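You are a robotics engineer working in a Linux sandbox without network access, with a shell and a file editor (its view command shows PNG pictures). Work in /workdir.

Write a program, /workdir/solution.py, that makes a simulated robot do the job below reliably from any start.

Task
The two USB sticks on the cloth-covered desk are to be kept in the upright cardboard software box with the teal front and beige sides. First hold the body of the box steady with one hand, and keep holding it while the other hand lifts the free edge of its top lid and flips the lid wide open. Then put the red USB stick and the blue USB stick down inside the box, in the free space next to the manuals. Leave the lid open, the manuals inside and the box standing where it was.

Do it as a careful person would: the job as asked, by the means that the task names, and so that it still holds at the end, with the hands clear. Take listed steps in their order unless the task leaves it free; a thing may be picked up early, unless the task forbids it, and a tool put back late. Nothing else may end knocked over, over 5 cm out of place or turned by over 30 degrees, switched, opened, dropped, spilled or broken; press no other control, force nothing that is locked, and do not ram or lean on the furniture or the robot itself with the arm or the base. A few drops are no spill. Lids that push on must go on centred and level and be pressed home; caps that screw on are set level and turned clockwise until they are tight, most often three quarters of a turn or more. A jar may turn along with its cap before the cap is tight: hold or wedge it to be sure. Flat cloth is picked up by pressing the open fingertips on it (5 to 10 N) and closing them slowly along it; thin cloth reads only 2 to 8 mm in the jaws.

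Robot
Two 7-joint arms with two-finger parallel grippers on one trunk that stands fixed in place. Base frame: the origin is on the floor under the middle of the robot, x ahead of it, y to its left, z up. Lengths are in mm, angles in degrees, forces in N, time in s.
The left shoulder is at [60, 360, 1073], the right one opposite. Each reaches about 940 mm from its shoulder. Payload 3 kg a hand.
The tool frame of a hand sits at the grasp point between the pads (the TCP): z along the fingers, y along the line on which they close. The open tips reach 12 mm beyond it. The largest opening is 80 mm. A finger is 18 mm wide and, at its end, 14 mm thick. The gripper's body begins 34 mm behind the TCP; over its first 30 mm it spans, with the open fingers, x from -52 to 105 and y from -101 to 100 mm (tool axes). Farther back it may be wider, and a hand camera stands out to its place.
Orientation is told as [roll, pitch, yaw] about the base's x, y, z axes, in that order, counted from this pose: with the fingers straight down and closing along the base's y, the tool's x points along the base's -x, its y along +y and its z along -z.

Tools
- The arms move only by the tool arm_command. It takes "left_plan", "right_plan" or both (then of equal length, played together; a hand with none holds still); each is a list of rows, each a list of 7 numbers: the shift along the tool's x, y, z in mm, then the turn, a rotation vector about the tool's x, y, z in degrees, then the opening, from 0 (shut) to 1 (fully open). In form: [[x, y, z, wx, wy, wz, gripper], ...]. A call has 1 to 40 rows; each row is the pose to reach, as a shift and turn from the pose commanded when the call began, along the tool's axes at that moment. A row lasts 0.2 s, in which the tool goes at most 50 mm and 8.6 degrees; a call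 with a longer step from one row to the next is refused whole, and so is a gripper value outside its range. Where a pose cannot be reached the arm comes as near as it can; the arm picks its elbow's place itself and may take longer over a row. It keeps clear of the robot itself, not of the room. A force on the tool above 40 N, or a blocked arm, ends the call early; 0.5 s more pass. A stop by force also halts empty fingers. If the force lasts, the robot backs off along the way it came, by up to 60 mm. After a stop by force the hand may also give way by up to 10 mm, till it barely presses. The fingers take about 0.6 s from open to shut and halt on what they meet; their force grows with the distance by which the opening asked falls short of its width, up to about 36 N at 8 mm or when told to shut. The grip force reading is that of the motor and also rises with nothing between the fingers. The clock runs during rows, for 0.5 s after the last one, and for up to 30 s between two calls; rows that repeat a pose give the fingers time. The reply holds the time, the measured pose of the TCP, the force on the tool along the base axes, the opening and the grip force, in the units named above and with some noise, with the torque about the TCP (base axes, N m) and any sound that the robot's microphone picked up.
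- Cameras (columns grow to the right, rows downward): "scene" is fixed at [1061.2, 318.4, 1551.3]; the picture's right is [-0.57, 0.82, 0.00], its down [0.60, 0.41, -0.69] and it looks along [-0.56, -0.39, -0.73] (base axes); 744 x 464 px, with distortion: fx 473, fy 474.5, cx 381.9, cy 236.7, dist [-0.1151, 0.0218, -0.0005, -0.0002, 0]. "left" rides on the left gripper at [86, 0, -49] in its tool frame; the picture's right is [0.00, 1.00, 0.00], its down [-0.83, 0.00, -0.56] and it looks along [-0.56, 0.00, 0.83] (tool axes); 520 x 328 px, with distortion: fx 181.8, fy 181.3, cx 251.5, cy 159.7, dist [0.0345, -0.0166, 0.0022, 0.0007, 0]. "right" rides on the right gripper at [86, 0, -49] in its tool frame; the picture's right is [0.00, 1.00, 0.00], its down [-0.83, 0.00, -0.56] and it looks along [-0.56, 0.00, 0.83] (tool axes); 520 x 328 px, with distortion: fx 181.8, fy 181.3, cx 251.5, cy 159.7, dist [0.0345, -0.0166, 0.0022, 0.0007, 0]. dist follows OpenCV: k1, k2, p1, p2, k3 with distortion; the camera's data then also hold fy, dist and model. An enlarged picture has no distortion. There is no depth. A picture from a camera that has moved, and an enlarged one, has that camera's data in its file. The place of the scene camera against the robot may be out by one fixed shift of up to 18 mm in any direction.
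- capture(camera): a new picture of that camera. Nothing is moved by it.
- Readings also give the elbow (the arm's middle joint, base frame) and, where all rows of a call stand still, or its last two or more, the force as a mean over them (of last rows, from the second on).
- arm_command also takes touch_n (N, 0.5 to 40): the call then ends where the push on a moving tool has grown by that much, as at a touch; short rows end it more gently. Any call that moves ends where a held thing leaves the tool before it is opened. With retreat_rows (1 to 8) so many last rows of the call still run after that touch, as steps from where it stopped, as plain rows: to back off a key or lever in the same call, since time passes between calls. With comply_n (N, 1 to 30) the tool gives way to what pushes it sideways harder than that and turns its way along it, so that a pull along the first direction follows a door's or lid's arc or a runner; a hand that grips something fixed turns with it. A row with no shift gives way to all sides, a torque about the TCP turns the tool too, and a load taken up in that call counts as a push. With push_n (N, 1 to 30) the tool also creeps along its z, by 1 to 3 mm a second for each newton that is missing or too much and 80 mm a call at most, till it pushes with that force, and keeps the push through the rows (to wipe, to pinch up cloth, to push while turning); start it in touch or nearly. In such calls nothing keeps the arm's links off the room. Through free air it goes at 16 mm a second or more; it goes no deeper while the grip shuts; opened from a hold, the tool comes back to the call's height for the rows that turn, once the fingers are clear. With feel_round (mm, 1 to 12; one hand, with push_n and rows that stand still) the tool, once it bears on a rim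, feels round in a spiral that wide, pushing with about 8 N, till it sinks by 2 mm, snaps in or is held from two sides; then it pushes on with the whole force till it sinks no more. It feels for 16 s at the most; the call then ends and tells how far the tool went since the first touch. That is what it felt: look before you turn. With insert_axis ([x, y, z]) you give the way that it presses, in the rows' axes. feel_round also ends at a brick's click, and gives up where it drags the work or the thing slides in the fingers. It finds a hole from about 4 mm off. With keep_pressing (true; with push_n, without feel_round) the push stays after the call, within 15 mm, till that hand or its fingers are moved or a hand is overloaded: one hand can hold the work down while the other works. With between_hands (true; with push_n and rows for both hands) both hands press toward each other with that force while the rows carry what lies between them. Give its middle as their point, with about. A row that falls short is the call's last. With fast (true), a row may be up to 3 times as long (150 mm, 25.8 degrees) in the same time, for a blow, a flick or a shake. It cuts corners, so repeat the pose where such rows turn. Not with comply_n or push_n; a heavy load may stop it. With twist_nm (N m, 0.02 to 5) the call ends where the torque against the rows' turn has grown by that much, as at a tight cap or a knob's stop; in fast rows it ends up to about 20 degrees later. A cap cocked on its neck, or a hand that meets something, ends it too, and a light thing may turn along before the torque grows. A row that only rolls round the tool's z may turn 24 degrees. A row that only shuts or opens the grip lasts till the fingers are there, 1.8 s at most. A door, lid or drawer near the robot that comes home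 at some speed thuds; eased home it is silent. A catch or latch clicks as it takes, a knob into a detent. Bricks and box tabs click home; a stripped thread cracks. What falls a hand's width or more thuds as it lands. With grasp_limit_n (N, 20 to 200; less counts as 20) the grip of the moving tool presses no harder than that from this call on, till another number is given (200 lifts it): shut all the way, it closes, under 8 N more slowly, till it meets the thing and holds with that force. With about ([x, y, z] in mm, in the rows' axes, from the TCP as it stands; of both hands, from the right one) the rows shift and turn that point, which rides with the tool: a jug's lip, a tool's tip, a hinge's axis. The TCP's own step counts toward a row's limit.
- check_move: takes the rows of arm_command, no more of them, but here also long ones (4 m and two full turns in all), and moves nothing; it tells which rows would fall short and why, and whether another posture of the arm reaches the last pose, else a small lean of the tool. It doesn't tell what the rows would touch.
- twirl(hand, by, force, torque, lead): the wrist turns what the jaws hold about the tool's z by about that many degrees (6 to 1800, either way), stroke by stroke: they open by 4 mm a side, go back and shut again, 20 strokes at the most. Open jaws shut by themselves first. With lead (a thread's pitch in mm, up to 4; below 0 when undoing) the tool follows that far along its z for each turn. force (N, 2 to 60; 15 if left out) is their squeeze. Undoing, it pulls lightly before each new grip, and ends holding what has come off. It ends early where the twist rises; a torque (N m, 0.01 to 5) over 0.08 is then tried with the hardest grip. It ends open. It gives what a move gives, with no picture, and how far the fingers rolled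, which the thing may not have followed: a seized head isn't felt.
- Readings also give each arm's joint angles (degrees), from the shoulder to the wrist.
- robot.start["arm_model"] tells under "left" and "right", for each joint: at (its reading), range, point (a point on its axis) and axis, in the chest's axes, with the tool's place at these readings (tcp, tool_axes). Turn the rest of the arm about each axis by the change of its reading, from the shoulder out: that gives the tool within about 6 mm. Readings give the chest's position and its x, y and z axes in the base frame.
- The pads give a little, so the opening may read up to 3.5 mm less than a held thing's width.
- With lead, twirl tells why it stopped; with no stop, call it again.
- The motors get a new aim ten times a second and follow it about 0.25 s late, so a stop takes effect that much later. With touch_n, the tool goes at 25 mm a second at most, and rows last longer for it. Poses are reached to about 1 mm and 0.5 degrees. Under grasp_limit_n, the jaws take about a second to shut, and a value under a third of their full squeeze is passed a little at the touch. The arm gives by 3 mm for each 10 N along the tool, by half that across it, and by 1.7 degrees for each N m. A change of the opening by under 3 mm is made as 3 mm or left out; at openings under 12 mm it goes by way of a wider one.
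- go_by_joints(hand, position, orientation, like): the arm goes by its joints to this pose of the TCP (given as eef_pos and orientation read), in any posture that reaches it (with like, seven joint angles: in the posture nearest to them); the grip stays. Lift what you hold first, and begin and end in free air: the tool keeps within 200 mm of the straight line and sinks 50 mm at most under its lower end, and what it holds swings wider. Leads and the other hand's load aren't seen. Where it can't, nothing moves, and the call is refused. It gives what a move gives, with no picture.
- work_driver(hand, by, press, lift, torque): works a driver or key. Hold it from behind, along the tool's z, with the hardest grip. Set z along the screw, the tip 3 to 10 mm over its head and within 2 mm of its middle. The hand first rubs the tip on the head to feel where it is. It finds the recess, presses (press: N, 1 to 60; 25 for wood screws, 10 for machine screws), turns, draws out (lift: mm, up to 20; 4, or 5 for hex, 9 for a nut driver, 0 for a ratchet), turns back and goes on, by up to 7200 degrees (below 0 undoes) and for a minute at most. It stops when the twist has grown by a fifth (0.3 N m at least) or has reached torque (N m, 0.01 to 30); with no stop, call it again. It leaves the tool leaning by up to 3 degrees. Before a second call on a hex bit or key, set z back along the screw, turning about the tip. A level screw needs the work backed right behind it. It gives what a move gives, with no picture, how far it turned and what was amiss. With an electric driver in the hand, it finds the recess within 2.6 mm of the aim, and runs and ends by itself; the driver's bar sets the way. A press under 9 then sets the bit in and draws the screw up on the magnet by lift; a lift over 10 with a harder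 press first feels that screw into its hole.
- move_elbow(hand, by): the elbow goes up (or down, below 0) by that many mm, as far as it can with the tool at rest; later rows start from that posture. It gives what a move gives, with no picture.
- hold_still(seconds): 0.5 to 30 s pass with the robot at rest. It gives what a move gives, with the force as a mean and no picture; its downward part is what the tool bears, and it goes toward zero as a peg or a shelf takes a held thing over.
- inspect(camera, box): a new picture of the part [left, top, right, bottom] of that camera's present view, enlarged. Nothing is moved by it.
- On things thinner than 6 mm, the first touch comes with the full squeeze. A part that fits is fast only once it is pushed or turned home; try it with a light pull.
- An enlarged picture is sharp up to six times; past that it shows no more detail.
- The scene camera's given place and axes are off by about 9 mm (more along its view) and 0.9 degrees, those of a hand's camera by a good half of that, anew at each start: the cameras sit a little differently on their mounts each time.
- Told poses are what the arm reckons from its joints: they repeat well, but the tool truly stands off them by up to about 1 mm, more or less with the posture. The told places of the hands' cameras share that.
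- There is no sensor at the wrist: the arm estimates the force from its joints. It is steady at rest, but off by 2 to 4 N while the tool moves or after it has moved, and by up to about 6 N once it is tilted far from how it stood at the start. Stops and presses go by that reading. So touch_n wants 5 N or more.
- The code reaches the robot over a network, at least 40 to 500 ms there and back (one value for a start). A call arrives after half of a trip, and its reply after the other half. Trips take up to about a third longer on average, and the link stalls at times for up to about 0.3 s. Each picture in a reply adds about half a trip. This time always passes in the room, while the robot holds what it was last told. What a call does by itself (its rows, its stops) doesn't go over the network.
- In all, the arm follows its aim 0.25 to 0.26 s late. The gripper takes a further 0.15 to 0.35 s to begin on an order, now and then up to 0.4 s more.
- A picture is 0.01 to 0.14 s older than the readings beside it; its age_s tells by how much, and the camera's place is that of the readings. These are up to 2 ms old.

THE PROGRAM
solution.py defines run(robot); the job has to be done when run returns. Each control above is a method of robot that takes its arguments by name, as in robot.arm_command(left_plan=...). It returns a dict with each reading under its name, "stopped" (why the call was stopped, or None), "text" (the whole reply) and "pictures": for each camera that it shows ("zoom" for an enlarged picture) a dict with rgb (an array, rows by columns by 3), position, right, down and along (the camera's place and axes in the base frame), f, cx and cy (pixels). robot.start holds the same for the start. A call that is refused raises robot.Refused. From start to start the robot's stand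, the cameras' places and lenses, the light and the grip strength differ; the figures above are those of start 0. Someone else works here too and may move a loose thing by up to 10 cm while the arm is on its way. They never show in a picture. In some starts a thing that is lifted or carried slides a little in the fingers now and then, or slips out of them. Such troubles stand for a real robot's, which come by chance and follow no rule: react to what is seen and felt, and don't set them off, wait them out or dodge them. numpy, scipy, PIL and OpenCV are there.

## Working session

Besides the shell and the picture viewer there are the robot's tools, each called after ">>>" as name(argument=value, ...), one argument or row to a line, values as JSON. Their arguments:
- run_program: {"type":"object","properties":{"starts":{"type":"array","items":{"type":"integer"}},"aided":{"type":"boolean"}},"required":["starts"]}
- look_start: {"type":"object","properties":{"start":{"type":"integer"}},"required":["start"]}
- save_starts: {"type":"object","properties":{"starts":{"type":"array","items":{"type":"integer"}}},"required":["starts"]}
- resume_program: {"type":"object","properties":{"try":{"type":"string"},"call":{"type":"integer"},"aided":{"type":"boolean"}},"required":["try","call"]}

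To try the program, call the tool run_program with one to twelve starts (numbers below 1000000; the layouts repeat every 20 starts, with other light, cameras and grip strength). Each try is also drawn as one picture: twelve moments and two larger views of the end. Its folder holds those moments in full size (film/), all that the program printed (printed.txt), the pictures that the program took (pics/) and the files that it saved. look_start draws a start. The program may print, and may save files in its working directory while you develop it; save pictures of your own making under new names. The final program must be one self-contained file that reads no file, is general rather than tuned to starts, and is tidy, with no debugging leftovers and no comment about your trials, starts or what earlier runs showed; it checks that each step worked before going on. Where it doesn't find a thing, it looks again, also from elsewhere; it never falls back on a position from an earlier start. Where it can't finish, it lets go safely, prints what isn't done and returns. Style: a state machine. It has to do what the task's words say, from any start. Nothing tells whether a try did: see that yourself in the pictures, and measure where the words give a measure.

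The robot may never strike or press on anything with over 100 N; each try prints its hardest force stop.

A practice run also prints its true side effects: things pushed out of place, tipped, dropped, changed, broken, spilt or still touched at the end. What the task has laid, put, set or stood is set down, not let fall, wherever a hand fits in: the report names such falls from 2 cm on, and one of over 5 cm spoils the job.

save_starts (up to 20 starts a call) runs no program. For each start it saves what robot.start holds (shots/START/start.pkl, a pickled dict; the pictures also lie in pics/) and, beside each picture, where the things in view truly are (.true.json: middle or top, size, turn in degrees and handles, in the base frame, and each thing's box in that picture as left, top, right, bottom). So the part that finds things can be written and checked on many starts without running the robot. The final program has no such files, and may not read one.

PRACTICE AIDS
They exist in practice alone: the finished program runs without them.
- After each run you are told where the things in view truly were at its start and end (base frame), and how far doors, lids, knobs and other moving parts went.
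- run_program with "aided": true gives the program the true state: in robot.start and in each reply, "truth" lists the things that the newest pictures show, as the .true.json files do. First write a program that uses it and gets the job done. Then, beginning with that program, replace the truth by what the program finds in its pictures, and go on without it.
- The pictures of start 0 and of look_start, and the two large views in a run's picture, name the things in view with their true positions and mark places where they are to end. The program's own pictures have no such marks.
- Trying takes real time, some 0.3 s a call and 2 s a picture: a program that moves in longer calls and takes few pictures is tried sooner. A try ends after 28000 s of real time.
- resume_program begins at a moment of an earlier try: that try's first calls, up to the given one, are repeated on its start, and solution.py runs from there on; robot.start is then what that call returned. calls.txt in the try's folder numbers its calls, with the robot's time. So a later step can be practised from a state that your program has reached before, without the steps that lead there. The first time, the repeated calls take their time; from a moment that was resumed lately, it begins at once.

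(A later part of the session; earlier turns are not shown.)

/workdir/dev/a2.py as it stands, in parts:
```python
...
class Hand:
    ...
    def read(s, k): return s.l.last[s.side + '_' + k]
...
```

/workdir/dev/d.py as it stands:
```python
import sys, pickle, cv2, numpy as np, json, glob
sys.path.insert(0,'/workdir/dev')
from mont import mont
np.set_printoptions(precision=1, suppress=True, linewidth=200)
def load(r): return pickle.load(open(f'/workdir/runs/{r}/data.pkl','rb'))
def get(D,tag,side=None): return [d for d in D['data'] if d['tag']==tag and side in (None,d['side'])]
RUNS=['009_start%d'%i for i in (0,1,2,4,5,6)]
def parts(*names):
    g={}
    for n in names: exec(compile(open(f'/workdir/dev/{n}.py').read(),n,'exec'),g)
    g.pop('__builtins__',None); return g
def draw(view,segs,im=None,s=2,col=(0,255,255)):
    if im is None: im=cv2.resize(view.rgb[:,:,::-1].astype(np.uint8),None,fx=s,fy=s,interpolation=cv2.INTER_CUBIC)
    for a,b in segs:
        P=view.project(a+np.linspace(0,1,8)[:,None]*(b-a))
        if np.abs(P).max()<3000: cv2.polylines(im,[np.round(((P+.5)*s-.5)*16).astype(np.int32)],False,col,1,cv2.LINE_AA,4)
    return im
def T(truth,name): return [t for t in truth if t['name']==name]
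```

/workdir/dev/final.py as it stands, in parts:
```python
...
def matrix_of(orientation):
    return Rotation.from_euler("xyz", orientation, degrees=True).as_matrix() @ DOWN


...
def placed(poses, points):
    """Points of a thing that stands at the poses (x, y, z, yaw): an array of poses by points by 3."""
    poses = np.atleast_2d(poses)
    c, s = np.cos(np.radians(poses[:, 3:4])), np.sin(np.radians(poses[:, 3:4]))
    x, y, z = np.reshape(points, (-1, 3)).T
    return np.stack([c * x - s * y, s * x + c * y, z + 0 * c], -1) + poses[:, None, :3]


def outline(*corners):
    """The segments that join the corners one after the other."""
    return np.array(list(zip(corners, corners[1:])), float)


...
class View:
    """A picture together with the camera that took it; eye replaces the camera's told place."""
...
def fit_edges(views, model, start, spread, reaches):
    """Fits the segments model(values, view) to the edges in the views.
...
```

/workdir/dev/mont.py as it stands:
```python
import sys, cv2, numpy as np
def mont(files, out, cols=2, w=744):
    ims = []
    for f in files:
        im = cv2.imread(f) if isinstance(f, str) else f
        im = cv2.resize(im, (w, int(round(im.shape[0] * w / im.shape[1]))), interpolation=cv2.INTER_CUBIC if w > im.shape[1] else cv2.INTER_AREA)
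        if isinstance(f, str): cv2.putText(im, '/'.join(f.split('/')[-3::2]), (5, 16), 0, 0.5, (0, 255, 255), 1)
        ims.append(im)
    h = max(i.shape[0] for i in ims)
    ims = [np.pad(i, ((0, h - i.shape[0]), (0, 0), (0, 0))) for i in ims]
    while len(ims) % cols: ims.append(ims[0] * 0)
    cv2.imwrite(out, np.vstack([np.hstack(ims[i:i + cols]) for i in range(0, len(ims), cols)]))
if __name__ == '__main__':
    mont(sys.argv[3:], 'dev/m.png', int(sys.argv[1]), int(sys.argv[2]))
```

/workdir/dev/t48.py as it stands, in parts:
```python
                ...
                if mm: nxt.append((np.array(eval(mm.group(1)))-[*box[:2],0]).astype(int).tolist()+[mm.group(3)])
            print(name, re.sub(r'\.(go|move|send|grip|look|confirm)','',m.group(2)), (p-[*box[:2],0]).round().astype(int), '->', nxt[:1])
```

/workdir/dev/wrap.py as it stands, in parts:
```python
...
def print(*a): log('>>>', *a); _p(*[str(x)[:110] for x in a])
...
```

View /workdir/runs/026_start127/film.png

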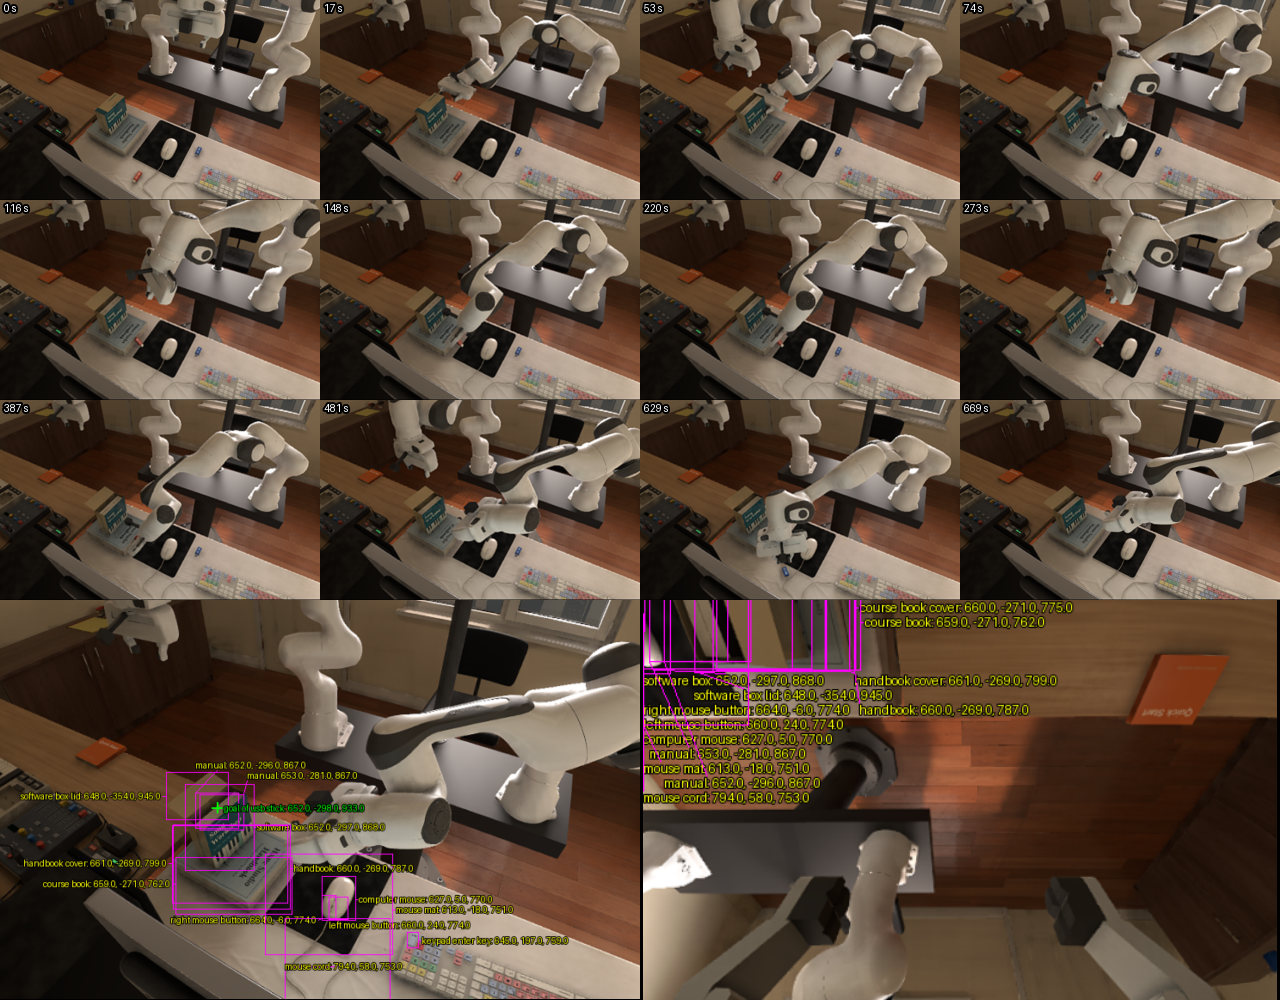

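```bash
cd /workdir/dev; cat > t52.py <<'E'
from d import *
exec(open('final.py').read())
def view(D,i):
    d=D['data'][i]; r=d['read']; s=d['side']
    return View(d['cam'], np.array(r[s+'_eef_pos'])+matrix_of(r[s+'_orientation'])@D['mount'][s])
D=load(sys.argv[1]); n=0
for i,d in enumerate(D['data']):
    if d['tag']=='find_stick.scan':
        n+=1
        if n%3==0:
            v=view(D,i); box=d['box']
            m=lambda pose,*_: placed(pose, np.r_[outline((-69.5,29,-137),(-69.5,29,0),(69.5,29,0),(69.5,29,-137)), outline((-69.5,29,-137),(69.5,29,-137))]).reshape(-1,2,3)
            p,sh=fit_edges([v],m,box,np.array([5,5,1,3]),(9,6,4,2.5,2)); print(i,d['read']['time_s'],p,round(sh,2))
E
python t52.py 026_start127; sed -n '/t=110.2/,/t=180/p' ../runs/026_start127/log.txt | grep "^t=" | sed -E 's/\.(go|move|send|grip|look|confirm)//g; s/ +/ /g' | cut -c1-120 | head -26
```

```text
13 64.5 [ 651.3 -290.3  937.8    0.5] 0.94
18 70.8 [ 649.3 -291.   935.6    0.4] 0.98
32 119.9 [ 649.9 -290.4  934.3    0.6] 0.95
44 191.2 [ 651.2 -290.7  933.9    0.5] 0.99
56 262.6 [ 650.3 -290.1  934.8    0.5] 0.95
68 334.0 [ 650.1 -290.2  934.3    0.5] 0.95
80 404.8 [ 650.2 -290.4  935.3    0.4] 0.97
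98 491.8 [ 651.4 -297.5  935.4   -3.9] 0.0
111 537.5 [ 652.2 -297.4  935.    -3.5] 0.96
124 604.6 [ 652.4 -297.2  935.    -3.4] 0.93
128 612.1 [ 651.4 -298.4  935.6   -3.6] 1.0
t=110.2 insert ar l [ 675.6 -135.8 1003.1] [ 0 -62 -90] F [-1 1 0] o 0.0 e [ 329 302 1248] STOP stopped in row 8 (left h
t=111.7 find_stick.scan.travel ar l [ 675.3 -135.6 1097.3] [ 0 -62 -90] F [-2 1 -2] o 0.0 e [ 304 303 1283] 
t=116.3 find_stick.scan.travel ar l [ 664.8 -61.4 1098.7] [ 0 25 141] F [ 0 1 -1] o 0.0 e [ 249 300 1332] 
t=117.5 find_stick.scan ar l [663.4 -63.6 998.1] [ 0 25 141] F [0 1 1] o 0.0 e [ 277 293 1308] 
t=118.8 find_stick.scan ar l [593.8 -69.4 996.9] [ 0 25 141] F [-1 2 -2] o 0.0 e [ 238 294 1339] 
t=119.9 find_stick.scan ar l [ 601.3 -140.5 998.4] [ 0 25 141] F [-1 2 -2] o 0.0 e [ 261 258 1309] 
t=122.5 find_stick_closely ar l [ 601.7 -140.9 997.3] [ 0 25 141] F [-1 2 -1] o 0.0 e [ 260 257 1310] 
t=123.6 find_stick_closely ar l [593.9 -69.4 997.9] [ 0 25 141] F [0 1 0] o 0.0 e [ 236 293 1340] 
t=124.7 find_stick_closely ar l [663.7 -62.1 998.3] [ 0 25 141] F [ 0 1 -1] o 0.0 e [ 276 292 1308] 
t=130.3 pick.travel ar l [ 663.9 -62. 1093.5] [ 0 25 141] F [ 0 2 -1] o 0.0 e [ 250 300 1332] 
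t=137.7 pick.travel go l [ 670.4 -126.7 1097.6] [ 0 28 89] F [-1 1 -1] o 0.0 e [ 248 191 1280] 
t=148.0 pick ar l [ 669.8 -126.8 855.7] [ 0 28 89] F [-2 0 1] o 35.0 e [ 279 157 1205] 
t=150.9 pick ar l [ 671.6 -125.3 817.1] [ 0 28 90] F [0 1 0] o 35.0 e [ 285 150 1183] 
t=152.8 pick ar l [ 672.6 -125.6 802. ] [ 0 28 89] F [0 2 0] o 35.0 e [ 289 149 1171] 
t=156.9 pick ar l [ 671.2 -126.2 784.1] [ 0 28 89] F [0 2 1] o 35.0 e [ 292 148 1161] 
t=159.5 pick ar l [ 671.1 -126.1 784.1] [ 0 28 90] F [-1 2 1] o 17.9 e [ 292 148 1162] 
t=160.7 carry ar l [ 671.4 -126.3 845.6] [ 0 28 90] F [-1 0 -1] o 17.9 e [ 280 155 1199] 
t=164.0 put_back.bring ar l [ 672.3 -125.7 855.6] [ 0 28 89] F [-2 1 0] o 17.9 e [ 280 157 1204] 
t=165.4 put_back ar l [ 672.1 -125.6 835.9] [ 0 28 89] F [-2 1 1] o 17.9 e [ 284 155 1193] 
t=173.7 put_back.set_down ar l [ 671.8 -125.9 783.8] [ 0 28 89] F [-1 0 2] o 17.9 e [ 294 150 1161] STOP stopped in row 
t=176.1 put_back.set_down ar l [ 671.8 -125.9 783.8] [ 0 28 89] F [-1 0 2] o 35.0 e [ 294 150 1161] 
t=177.4 put_back.set_down ar l [ 672. -125.6 813.8] [ 0 28 89] F [ 0 0 -1] o 35.0 e [ 289 153 1180] 
t=180.5 find_stick.scan.travel ar l [ 670.9 -125.6 1098. ] [ 0 28 89] F [-1 0 0] o 35.0 e [ 249 191 1279] 
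```

```bash
cd /workdir/dev; wc -l p?.py; cat p7.py
```

```text
   80 p0.py
  183 p1.py
  172 p2.py
  140 p3.py
   83 p4.py
  189 p5.py
  119 p6.py
  554 p7.py
 1520 total
# ---------------------------------------------------------------- the job

TRIES = 20                               # of each state, for each stick
SHIFTS, REGRIPS, LOOKS = 8, 4, 4         # for each stick
EASY_GRASP, FAIR_GRASP = 5.6, 15         # costs; a stick with no easy grasp is first shifted to a better place
WIDE_OPEN = 135
SIDEWAYS = leaning(90)
PARKED = {"left": np.array([520.0, 560.0, 1200.0]), "right": np.array([520.0, -560.0, 1200.0])}
UPRIGHT_POSTURE = {"left": (15, 10, 5, 95, 0, 80, -150), "right": (5, 18, 6, 92, -2, 70, -168)}
HOLDING_POSTURE = (72, 66, -27, 69, -95, 53, -39)

# Places in the box's axes.
HOLD = np.array([20 - HALF_LENGTH, 0, -75])
BEFORE_HOLD = HOLD + [-80, 0, 20]
ASIDE = np.array([-150, 200, 60])
OVERHEAD = np.array([-5, -18, 170])
HINGE = np.array([-5, -HALF_WIDTH, 0])
SEARCH_PLACES = [(x, y, -BOX_HEIGHT) for y in (320, 60, 580, -200) for x in (30, -110, 170)]
ALONG_GAP = {"red": 25, "blue": -25}


@dataclass(frozen=True)
class Plan:
    grasp: Grasp
    route: tuple
    shift: Stick = None                  # where the stick is set down, if it is not carried to the box


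class Job:
    """The state machine. Each state does one step, checks it and gives the next state, or raises Trouble."""

    def __init__(self, robot):
        self.link = Link(robot)
        self.left, self.right = Hand(self.link, "left"), Hand(self.link, "right")
        self.box, self.lid = None, 0.0
        self.pattern, self.gap, self.floor = None, None, None
        self.at_box = False              # the left hand is at the box, or on its way there
        self.waiting, self.stowed = ["red", "blue"], []
        self.first_seen = {}             # by colour: the stick and the obstacles round it
        self.last_seen = {}              # by colour: a point
        self.desk = np.inf               # its height, once the fingertips have felt it
        self.options = {}                # the grasps that are not yet ruled out, in order
        self.plan, self.failed_grasps, self.failed_insertions = None, [], []
        self.tries = Counter()
        self.stick, self.obstacles = None, np.empty((0, 3))
        self.carrier, self.grasp, self.held, self.insertion = self.left, None, None, None

    @property
    def colour(self):
        return self.waiting[0] if self.waiting else None

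    @property
    def carrying(self):
        return self.grasp is not None and self.carrier.asked_opening == 0 and self.carrier.opening > 6

    def run(self):
        after_trouble = {self.hold_box: self.find_box, self.pick: self.find_stick,
                         self.shift: self.regain, self.carry: self.regain, self.insert: self.regain}
        state = self.calibrate
        while state:
            self.tries[state, self.colour] += 1
            try:
                state = state() if self.tries[state, self.colour] <= TRIES else self.give_up(state)
            except Trouble as trouble:
                print(f"{state.__name__}: {trouble}")
                state = after_trouble.get(state, state)
        undone = ["open the lid"] if self.lid < WIDE_OPEN else []
        undone += [f"put the {colour} stick in the box" for colour in ALONG_GAP if colour not in self.stowed]
        print("Not done: " + ", ".join(undone) if undone else "Done: the lid is open and both sticks are in the box.")

    def give_up(self, state):
        print(f"{state.__name__}: given up")
        if state == self.withdraw:
            return None
        if self.gap is None:
            return self.withdraw
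        with suppress(Trouble):
            self.put_back()
        return self.withdraw if self.carrying else self.next_stick()

    def next_stick(self):
        self.waiting.pop(0)
        self.failed_grasps, self.failed_insertions = [], []
        return self.find_stick if self.waiting else self.withdraw

    # ------------------------------------------------------------ moving about

    def by_box(self, offset, axes=FLIPPED):
        return placed(self.box, offset)[0, 0], turn(Z, self.box[3]) @ axes

    def safe_level(self, start, end):
        """How high a hand must be to swing from one point to another."""
        near_box = np.linalg.norm(np.linspace(start, end, 20)[:, :2] - self.box[:2], axis=1).min() < 205
        return self.box[2] + (160 if near_box else 60)

    def surroundings(self):
        return np.r_[self.obstacles, box_points(self.box, self.lid, self.gap)]

    def route(self, hand, poses, ground):
        """The poses, led by a safe one above the first, a posture there that reaches them all, and the ground; or None."""
        poses = [at_level(poses[0], max(self.safe_level(hand.point, poses[0][0]), poses[0][0][2])), *poses]
        joints = hand.arm.posture(poses, [hand.joints, *Arm.SEEDS], self.surroundings(), ground)
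        return None if joints is None else (poses, joints, ground)

    def can_go_straight(self, hand, poses, ground):
        return hand.arm.follow([hand.pose, *poses], hand.joints, self.surroundings(), ground) is not None and hand.reaches(poses)

    def travel(self, hand, route):
        """Goes to the beginning of a route: straight if the arm's posture allows, else drawn in and by the joints."""
        require(route, f"the {hand.side} hand cannot reach its aim")
        poses, joints, ground = route
        self.park(self.right if hand is self.left else self.left)
        hand.rise_to(self.safe_level(hand.point, poses[0][0]))
        if self.can_go_straight(hand, poses, ground):
            hand.go(poses[0])
        else:
            if hand.point[0] > poses[0][0][0] + 30:
                hand.move((np.r_[poses[0][0][0], hand.point[1:]], hand.axes))
            try:
                hand.swing(poses[0], joints)
            except Trouble:
                if self.carrying:
                    raise
                self.park(hand)
                hand.swing(poses[0], joints)

    def park(self, hand):
        pose = PARKED[hand.side], FLIPPED
        if np.linalg.norm(hand.point - pose[0]) > 10:
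            if self.box is not None:
                hand.rise_to(self.safe_level(hand.point, pose[0]))
            hand.swing(pose, hand.arm.inverse(pose, UPRIGHT_POSTURE[hand.side]))

    def leave_box(self):
        if self.at_box:
            self.left.grip(80)
            back = turn(Z, self.box[3]) @ X * (local(self.box, self.left.point)[0] - BEFORE_HOLD[0])
            self.left.go((self.left.point - back, self.left.axes), self.by_box(ASIDE, SIDEWAYS))
            self.at_box = False

    def view_from_above(self, shift=(0, 0, 0), span=340):
        self.right.rise_to(self.box[2] + 60)
        self.right.go(self.by_box(OVERHEAD + shift))
        return self.right.look(self.by_box([0, -20, 0])[0], span)

    def locate_box(self):
        """Measures the box from above with the right hand's camera, from elsewhere if need be; gives the view."""
        for shift, span in (((0, 0, 0), 340), ((30, 0, 50), 560), ((10, 40, 30), 560)):
            view = self.view_from_above(shift, span)
            box = measure_box(view, self.box, self.pattern)
            if box is not None:
                self.box = box
                return view
        raise Trouble("the box is not seen from above")

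    # ------------------------------------------------------------ states: the box

    def calibrate(self):
        for hand in (self.left, self.right):
            if not hand.calibrate(self.link.robot.start["pictures"][hand.side]):
                hand.grip(80)
                hand.calibrate(self.link.capture(hand.side))
        return self.find_box

    def find_box(self):
        self.leave_box()
        views = [View(self.link.capture("scene")), self.left.look(), self.right.look()]
        for place in (None, (560, -120, 1220), (560, -400, 1220), (700, -300, 1220), (500, -250, 1150)):
            self.park(self.right)
            if place:
                self.right.go((np.array(place), leaning(20)))
                views = [views[0], *views[-2:], self.right.look()]
            rough, score = search_box(views)
            if score > 2.2:
                self.right.go((rough[:3] + [15, -18, 200], FLIPPED))
                box = measure_box(self.right.look(rough[:3], 420), rough, height_known=False)
                if box is not None:
                    self.box = box
                    return self.hold_box
        raise Trouble("the box is not found")

    def hold_box(self):
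        aside = self.by_box(ASIDE, SIDEWAYS)
        self.park(self.right)
        self.left.swing(aside, self.left.arm.inverse(aside, HOLDING_POSTURE))
        self.at_box = True
        self.left.go(self.by_box(BEFORE_HOLD, SIDEWAYS), step=30)
        for short in (45, 0):
            self.locate_box()
            self.left.go(self.by_box(HOLD - short * X, SIDEWAYS), step=10, touch_n=8)
        self.locate_box()
        require(np.linalg.norm(local(self.box, self.left.point) - HOLD) < 7, "the box has moved")
        self.left.grip(0, grasp_limit_n=20)
        require(self.holding_box(), "the fingers did not close on the box")
        return self.open_lid

    def holding_box(self):
        return abs(self.left.opening - 2 * HALF_WIDTH) < 5

    def open_lid(self):
        """One pad pushes against the lid's free edge, rolls it up by friction and then sweeps it over."""
        view = self.locate_box() if self.lid < 10 else self.view_from_above()
        angle = lid_angle(view, self.box)
        require(angle is not None, "the lid is not made out")
        self.lid = angle
        if angle >= WIDE_OPEN:
            self.pattern = top_pattern(view, self.box)[0]
            return self.let_go
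        require(self.holding_box(), "the box is no longer held")
        axes = turn(X, 5) @ FLIPPED

        def pad_at(angle, radius, out=0.0, depth=4):
            return self.by_box(HINGE + turn(X, angle) @ Y * radius + out * Y - axes @ [0, -40, depth], axes)

        start = pad_at(max(angle, 0), 2 * HALF_WIDTH, out=7 if angle < 40 else 15)
        self.right.go(raised(start, 30))
        self.right.go(start, step=5, touch_n=8)
        if angle < 40:
            require(self.right.move(pad_at(max(angle, 0), 2 * HALF_WIDTH, out=-10), step=1, touch_n=5), "the lid's edge is not felt")
            radius = np.linalg.norm((local(self.box, self.right.point) + axes @ [0, -40, 4] - HINGE)[1:])
            self.lid = 40
            self.right.go(*[pad_at(a, radius) for a in np.linspace(max(angle, 0), 40, 11)[1:]], step=2)
        self.right.go(*[pad_at(a, 48, depth=12) for a in np.linspace(max(angle, 50), 162, 15)], step=8)
        return self.open_lid

    def let_go(self):
        self.leave_box()
        self.survey_box()
        return self.find_stick

    def survey_box(self):
        """Measures the open box and the gap beside the manuals, and notes how they look."""
        view = self.locate_box()
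        gap = find_gap(view, self.box)
        require(gap is not None, "no free space is seen beside the manuals")
        self.pattern, self.gap = top_pattern(view, self.box)[0], gap
        self.floor = self.look_into_gap()

    def look_into_gap(self):
        return gap_floor(self.right.look(self.by_box([0, self.gap, -BOX_HEIGHT])[0], 260), self.box, self.gap)

    # ------------------------------------------------------------ states: the sticks

    def scan(self, target):
        """Three views from above the target; gives the hand that took them, its poses and the views."""
        hand = self.left if local(self.box, target)[1] > -60 else self.right
        outward = unit((target - hand.arm.pivots[0]) * [1, 1, 0])
        aside = np.cross(Z, outward)
        for back, tilt in ((55, 25), (95, 25), (55, 5), (135, 25), (175, 25), (215, 25), (255, 25), (15, 5), (-25, 5)):
            middle = np.r_[target[:2], max(self.box[2] + 60, target[2] + 140)] - back * outward
            poses = [(middle + shift, leaning(tilt, bearing(outward))) for shift in (50 * aside, -50 * outward, -50 * aside)]
            route = self.route(hand, poses, self.box[2] - BOX_HEIGHT)
            if route:
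                break
        self.travel(hand, route)
        views = []
        for pose in poses:
            hand.go(pose)
            views.append(hand.look())
        hand.cast = np.median([view.cast() for view in views], 0)
        return hand, poses, [view.without(hand.cast) for view in views]

    def grounds(self):
        """The heights at which a stick may come to rest."""
        return self.box[2] + np.arange(-BOX_HEIGHT - 135, 10, 6)

    def recognise(self, hand, views, colour):
        """The stick of that colour in the views, confirmed by a closer look; or None."""
        tested = []
        for score, guess in search_stick(views, colour, self.grounds()):
            # From above, an upright stick looks like a key of the keyboard; but it reaches higher over the desk.
            likely = score > 0.75 and guess.ground > self.desk - 13 if guess.upright else score > 0.5
            new = all(np.linalg.norm((guess.centre - other.centre)[:2]) > 20 or guess.upright != other.upright for other in tested)
            if likely and new and len(tested) < 3:
                tested.append(guess)
                stick = confirm_stick(hand.look(guess.centre, 150), colour, guess)
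                if stick:
                    return stick
        return None

    def look_closely(self, hand, poses, sighting):
        """Measures a sighted stick from the poses of a scan; from farther aside if it is upright, to see its sides."""
        middle, views = (poses[0][0] + poses[-1][0]) / 2, []
        for point, axes in poses[::-1]:
            hand.move((middle + (point - middle) * (2.2 if sighting.upright else 1), axes))
            views.append(hand.look(sighting.centre, 150).without(hand.cast))
        stick = settle_stick(views, self.colour, sighting, self.grounds())
        require(stick, f"the {self.colour} stick did not stay where it was")
        return stick

    def find_stick(self):
        """Looks where the stick was last seen, then all over the desk; measures it and the things round it."""
        self.obstacles, earlier = np.empty((0, 3)), None
        places = [self.last_seen[self.colour]] if self.colour in self.last_seen else []
        places += list(placed(self.box, SEARCH_PLACES)[0])
        for _ in range(len(places) + 4):
            if not places:
                break
            hand, poses, views = self.scan(places[0])
            sticks = {colour: self.recognise(hand, views, colour) for colour in self.waiting}
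            self.last_seen.update({colour: stick.centre for colour, stick in sticks.items() if stick})
            sighting, earlier = sticks.pop(self.colour) or earlier, None
            if not sighting:
                places.pop(0)
            elif np.linalg.norm((sighting.centre - places[0])[:2]) > 40:
                places.insert(0, sighting.centre)
                earlier = sighting       # from straight above, an upright stick may not show
            else:
                stick = self.look_closely(hand, poses, sighting)
                if self.stick and np.linalg.norm((stick.centre - self.stick.centre)[:2]) > 15:
                    self.failed_grasps = []
                points = raised_points(views, int(hand.camera.project([11, 0, 13])[1]), stick.ground)
                others = [other.top_points() for other in sticks.values() if other]
                self.stick, self.obstacles = stick, np.vstack([points[~stick.covers(points)], *others])
                self.first_seen.setdefault(self.colour, (self.stick, self.obstacles))
                return self.choose
        print(f"The {self.colour} stick is not found.")
        return self.next_stick()

    def obstacles_near(self, stick, reach=330):
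        points = self.surroundings()
        return points[(np.linalg.norm(points[:, :2] - stick.pose[:2], axis=1) < reach) & (points[:, 2] > stick.ground + 7)]

    def feasible_grasps(self, most, places):
        """The grasps up to that cost that can hold the stick at each of the places, with their routes; the best first."""
        obstacles, tested = list(map(self.obstacles_near, places)), set()

        def room(grasp, margin, k):
            hand, pose = getattr(self, grasp.side), grasp.pose(places[k])
            return hand.arm.within_reach(pose) and headroom(obstacles[k], pose, grasp.opening(self.stick), margin) > 0

        for option in [option for option in self.options if option[0] <= most]:
            _, grasp, margin = option
            if not room(grasp, margin, 0):
                del self.options[option]
            elif grasp not in tested and all(room(grasp, max(margin, 3), k) for k in range(1, len(places))):
                tested.add(grasp)
                poses = [grasp.pose(place) for place in places]
                way = poses if len(poses) == 1 else self.hop(grasp, *poses)
                route = self.route(getattr(self, grasp.side), way, min(place.ground for place in places))
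                if route:
                    yield grasp, route

    def hop(self, grasp, start, end):
        """The poses that take a held stick from start to end, no higher than it takes to clear what lies between."""
        obstacles, opening = self.obstacles_near(self.stick, np.inf), grasp.width(self.stick)
        level = 40 + max(pose[0][2] - min(headroom(obstacles, pose, opening, 10), 0) for pose in between([start, end], 20, 8))
        return [start, at_level(start, level), at_level(end, level), end]

    def plan_carry(self, most):
        for grasp, route in self.feasible_grasps(most, [self.stick]):
            if self.plan_insertion(getattr(self, grasp.side), grasp, grasp.held(self.stick)):
                return Plan(grasp, route)
        return None

    def plan_shift(self):
        """A plan to move the stick back to where it lay at first, or part of that way over the desk; or None."""
        home, obstacles = self.first_seen[self.colour]
        back = home.pose - self.stick.pose
        back[2:] = home.ground - self.stick.ground, (back[3] + 90) % 180 - 90
        if self.tries[self.shift, self.colour] >= SHIFTS or np.linalg.norm(back) < 20:
            return None
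        self.obstacles = np.r_[self.obstacles, obstacles[~self.stick.covers(obstacles)]]
        ways = [back * [1, 1, 0, 1] * part for part in (1, 0.7, 0.4)] if abs(back[2]) < 16 else [back, back * [1, 1, 1, 0]]
        for most, way in product((FAIR_GRASP, np.inf), ways):
            place = replace(self.stick, pose=self.stick.pose + way)
            for grasp, route in self.feasible_grasps(most, [self.stick, place]):
                return Plan(grasp, route, place)
        return None

    def choose(self):
        nearer_side = "left" if local(self.box, self.stick.centre)[1] > -40 else "right"
        self.options = dict.fromkeys(grasps(self.stick, nearer_side, self.failed_grasps))
        self.plan = self.plan_carry(np.inf if self.stick.upright else EASY_GRASP) or self.plan_shift() or self.plan_carry(np.inf)
        if self.plan:
            return self.pick
        print(f"No grasp reaches the {self.colour} stick.")
        self.tries["no grasp", self.colour] += 1
        return self.find_stick if self.tries["no grasp", self.colour] < LOOKS else self.next_stick()

    def pick(self):
        grasp, planned = self.plan.grasp, self.stick
        hand = self.carrier = getattr(self, grasp.side)
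        self.failed_grasps.append(grasp)
        self.travel(hand, self.plan.route)
        self.grasp, hand.asked_opening = grasp, grasp.opening(self.stick)
        may_be_hidden = np.any(self.obstacles_near(planned, 45)[:, 2] > planned.top + 5)
        for height in (70, 30 if planned.upright else 25):
            hand.go(raised(grasp.pose(self.stick), height), touch_n=10)
            stick, share = measure_stick([hand.look(self.stick.centre, 130)], self.colour, self.stick)
            off = stick.pose - planned.pose
            if share > 0.6 and np.linalg.norm(off[:2]) < 8 and abs(off[3]) < 10:
                self.stick = stick
            else:
                require(may_be_hidden and share < 0.85, f"the {self.colour} stick is no longer where it was")
        pose = grasp.pose(self.stick)
        hand.go(raised(pose, 12), step=5, touch_n=8)
        hand.move(pose if planned.upright else raised(pose, -6), step=1, touch_n=6)
        short = hand.point[2] - pose[0][2]
        require(short < (9 if planned.attitude == "on edge" else 5), "the fingertips did not come down beside the stick")
        self.desk = min(self.desk, self.stick.ground + short)
        if grasp.roll:
            hand.move(raised(hand.pose, -abs(grasp.roll) / 6))       # the lower finger rises as it closes
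        hand.grip(0, grasp_limit_n=200)
        if abs(hand.opening - grasp.width(self.stick)) > 3.5:
            hand.grip(grasp.opening(self.stick))
            raise Trouble("the fingers did not close on the stick")
        self.failed_grasps.pop()
        self.held, self.failed_insertions = grasp.held(self.stick), []
        return self.shift if self.plan.shift else self.carry

    def shift(self):
        *way, end = self.hop(self.grasp, self.carrier.pose, self.grasp.pose(self.plan.shift))
        self.carrier.go(*way[1:], raised(end, 10), step=5, touch_n=10)
        self.stick = self.plan.shift
        return self.set_down()

    def set_down(self):
        self.carrier.move(raised(self.grasp.pose(self.stick), -14), step=1.5, touch_n=6)
        self.carrier.grip(self.grasp.opening(self.stick))
        self.carrier.move(raised(self.carrier.pose, 30), step=8)
        self.last_seen[self.colour] = self.stick.centre
        return self.find_stick

    def sits_well(self):
        """Measures how the stick sits in the fingers; tells whether that is good enough to go on."""
        hand = self.carrier
        require(self.carrying, "the stick has slipped out")
        centre, body = self.grasp.held(self.stick)
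        held = measure_held(hand.look(hand.point + hand.axes @ self.held[0], 130), self.colour, hand.pose, self.held)
        self.held = held or self.held
        downward = -self.grasp.pose(self.stick)[1][2]
        firm = held is not None and (self.stick.upright or (held[0] - centre) @ downward < 4.5 and angle_between(body, held[1]) < 8)
        return firm or self.tries[self.put_back, self.colour] >= REGRIPS

    def insertion_poses(self, insertion, grasp, held):
        """Far from the box, near it, where the stick meets the rim, and where it is let go."""
        entry = insertion.pose(self.box, self.gap, held)
        depth = insertion_depth(box_points(self.box, self.lid, self.gap), entry, self.openings(grasp))
        back = -unit(entry[1][:, 2] * [1, 1, 0])
        front = turn(Z, self.box[3]) @ Y
        near = at_level((entry[0] + 140 * back, entry[1]), max(self.box[2] + 60, entry[0][2] + 35))
        far = near[0] + (95 * back if abs(back @ front) > 0.5 else 235 * front), near[1]
        return far, near, entry, raised(entry, -depth)

    def openings(self, grasp):
        return grasp.width(self.stick), grasp.opening(self.stick)

    def plan_insertion(self, hand, grasp, held):
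        obstacles = box_points(self.box, self.lid, self.gap)
        for insertion in insertions(self.box, self.gap, held, obstacles, self.openings(grasp), ALONG_GAP[self.colour])[:6]:
            poses = self.insertion_poses(insertion, grasp, held)
            route = insertion not in self.failed_insertions and self.route(hand, poses, self.box[2] - BOX_HEIGHT)
            if route:
                return insertion, route
        return None

    def bring(self, route):
        """Takes the held stick to where a route begins; low over the desk if the arm allows, so that it cannot fall far."""
        require(route, f"the {self.carrier.side} hand cannot reach its aim")
        poses, _, ground = route
        ends = [at_level(pose, self.box[2] - BOX_HEIGHT + 15) for pose in (self.carrier.pose, poses[0])]
        low = self.hop(self.grasp, *ends)[1:3]
        if self.can_go_straight(self.carrier, low + poses[1:], ground):
            self.carrier.go(*low, step=30)
        else:
            self.travel(self.carrier, route)

    def carry(self):
        hand = self.carrier
        hand.rise_to(self.stick.top + 60)
        if not self.sits_well():
            print(f"The {self.colour} stick has slid in the fingers.")
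            return self.put_back
        plan = self.plan_insertion(hand, self.grasp, self.held)
        if not plan:
            print(f"The {self.colour} stick cannot be put in as it is held.")
            self.failed_grasps.append(self.grasp)
            return self.put_back
        self.insertion, route = plan
        self.failed_insertions.append(self.insertion)
        self.bring(route)
        return self.insert

    def insert(self):
        """Lowers the stick into the gap, a little to either side if it meets something, and lets go once it is in."""
        hand = self.carrier

        def poses(across=0):
            return self.insertion_poses(replace(self.insertion, across=across), self.grasp, self.held)

        if hand is self.left:
            self.survey_box()
            self.park(self.right)
        require(self.carrying, "the stick has slipped out")
        far, near, entry, _ = poses()
        hand.go(far, near, at_level(entry, near[0][2]), step=30)
        for across in (0, 5, -5, 9, -9):
            require(self.sits_well(), "the stick has slid in the fingers")
            _, _, entry, inside = poses(across)
            require(inside[0][2] < entry[0][2] + 4, "the stick has turned in the fingers")
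            hand.go(raised(entry, 25), raised(entry, 15), step=5, touch_n=8)
            stopped = hand.move(inside, step=2, touch_n=6)
            require(self.carrying, "the stick has slipped out")
            if hand.point[2] < (entry[0][2] - 12 if stopped else inside[0][2] + 3):
                hand.grip(self.grasp.opening(self.stick))
                return self.check_stick
            hand.go(raised(entry, 25), step=10)
        raise Trouble("the stick does not go into the gap")

    def regain(self):
        """After trouble with a stick in hand: tries again if it is still there, else looks for it."""
        self.carrier.rise_to(self.box[2] + 60)
        if self.carrying:
            return self.carry
        self.last_seen[self.colour] = np.r_[self.carrier.point[:2], self.stick.pose[2]]
        return self.check_stick if np.linalg.norm(self.carrier.point[:2] - self.box[:2]) < 120 else self.find_stick

    def put_back(self):
        if not self.carrying:
            return self.find_stick
        pose = self.grasp.pose(self.stick)
        self.bring(self.route(self.carrier, [pose], self.stick.ground))
        self.carrier.move(raised(pose, 45), touch_n=8)
        return self.set_down()

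    def check_stick(self):
        hand = self.carrier
        hand.rise_to(self.box[2] + 65)
        hand.go(self.insertion_poses(self.insertion, self.grasp, self.held)[0])
        if hand is self.right:
            self.park(hand)
        view = self.locate_box()
        on_top = [stick for score, stick in search_stick([view], self.colour, self.box[2] + np.arange(-9, 4, 4)) if score > 0.4 and not stick.upright]
        floor, before = self.look_into_gap(), self.floor
        self.floor = floor
        if not on_top and floor_change(before, floor) > 3:
            self.stowed.append(self.colour)
            return self.next_stick()
        print(f"The {self.colour} stick is not in the gap.")
        self.last_seen[self.colour] = self.box[:3]
        return self.find_stick

    def withdraw(self):
        if self.box is not None:
            self.right.rise_to(self.box[2] + 120)
            self.leave_box()
            self.left.rise_to(self.box[2] + 60)
        self.park(self.right)
        return None


def run(robot):
    Job(robot).run()
```

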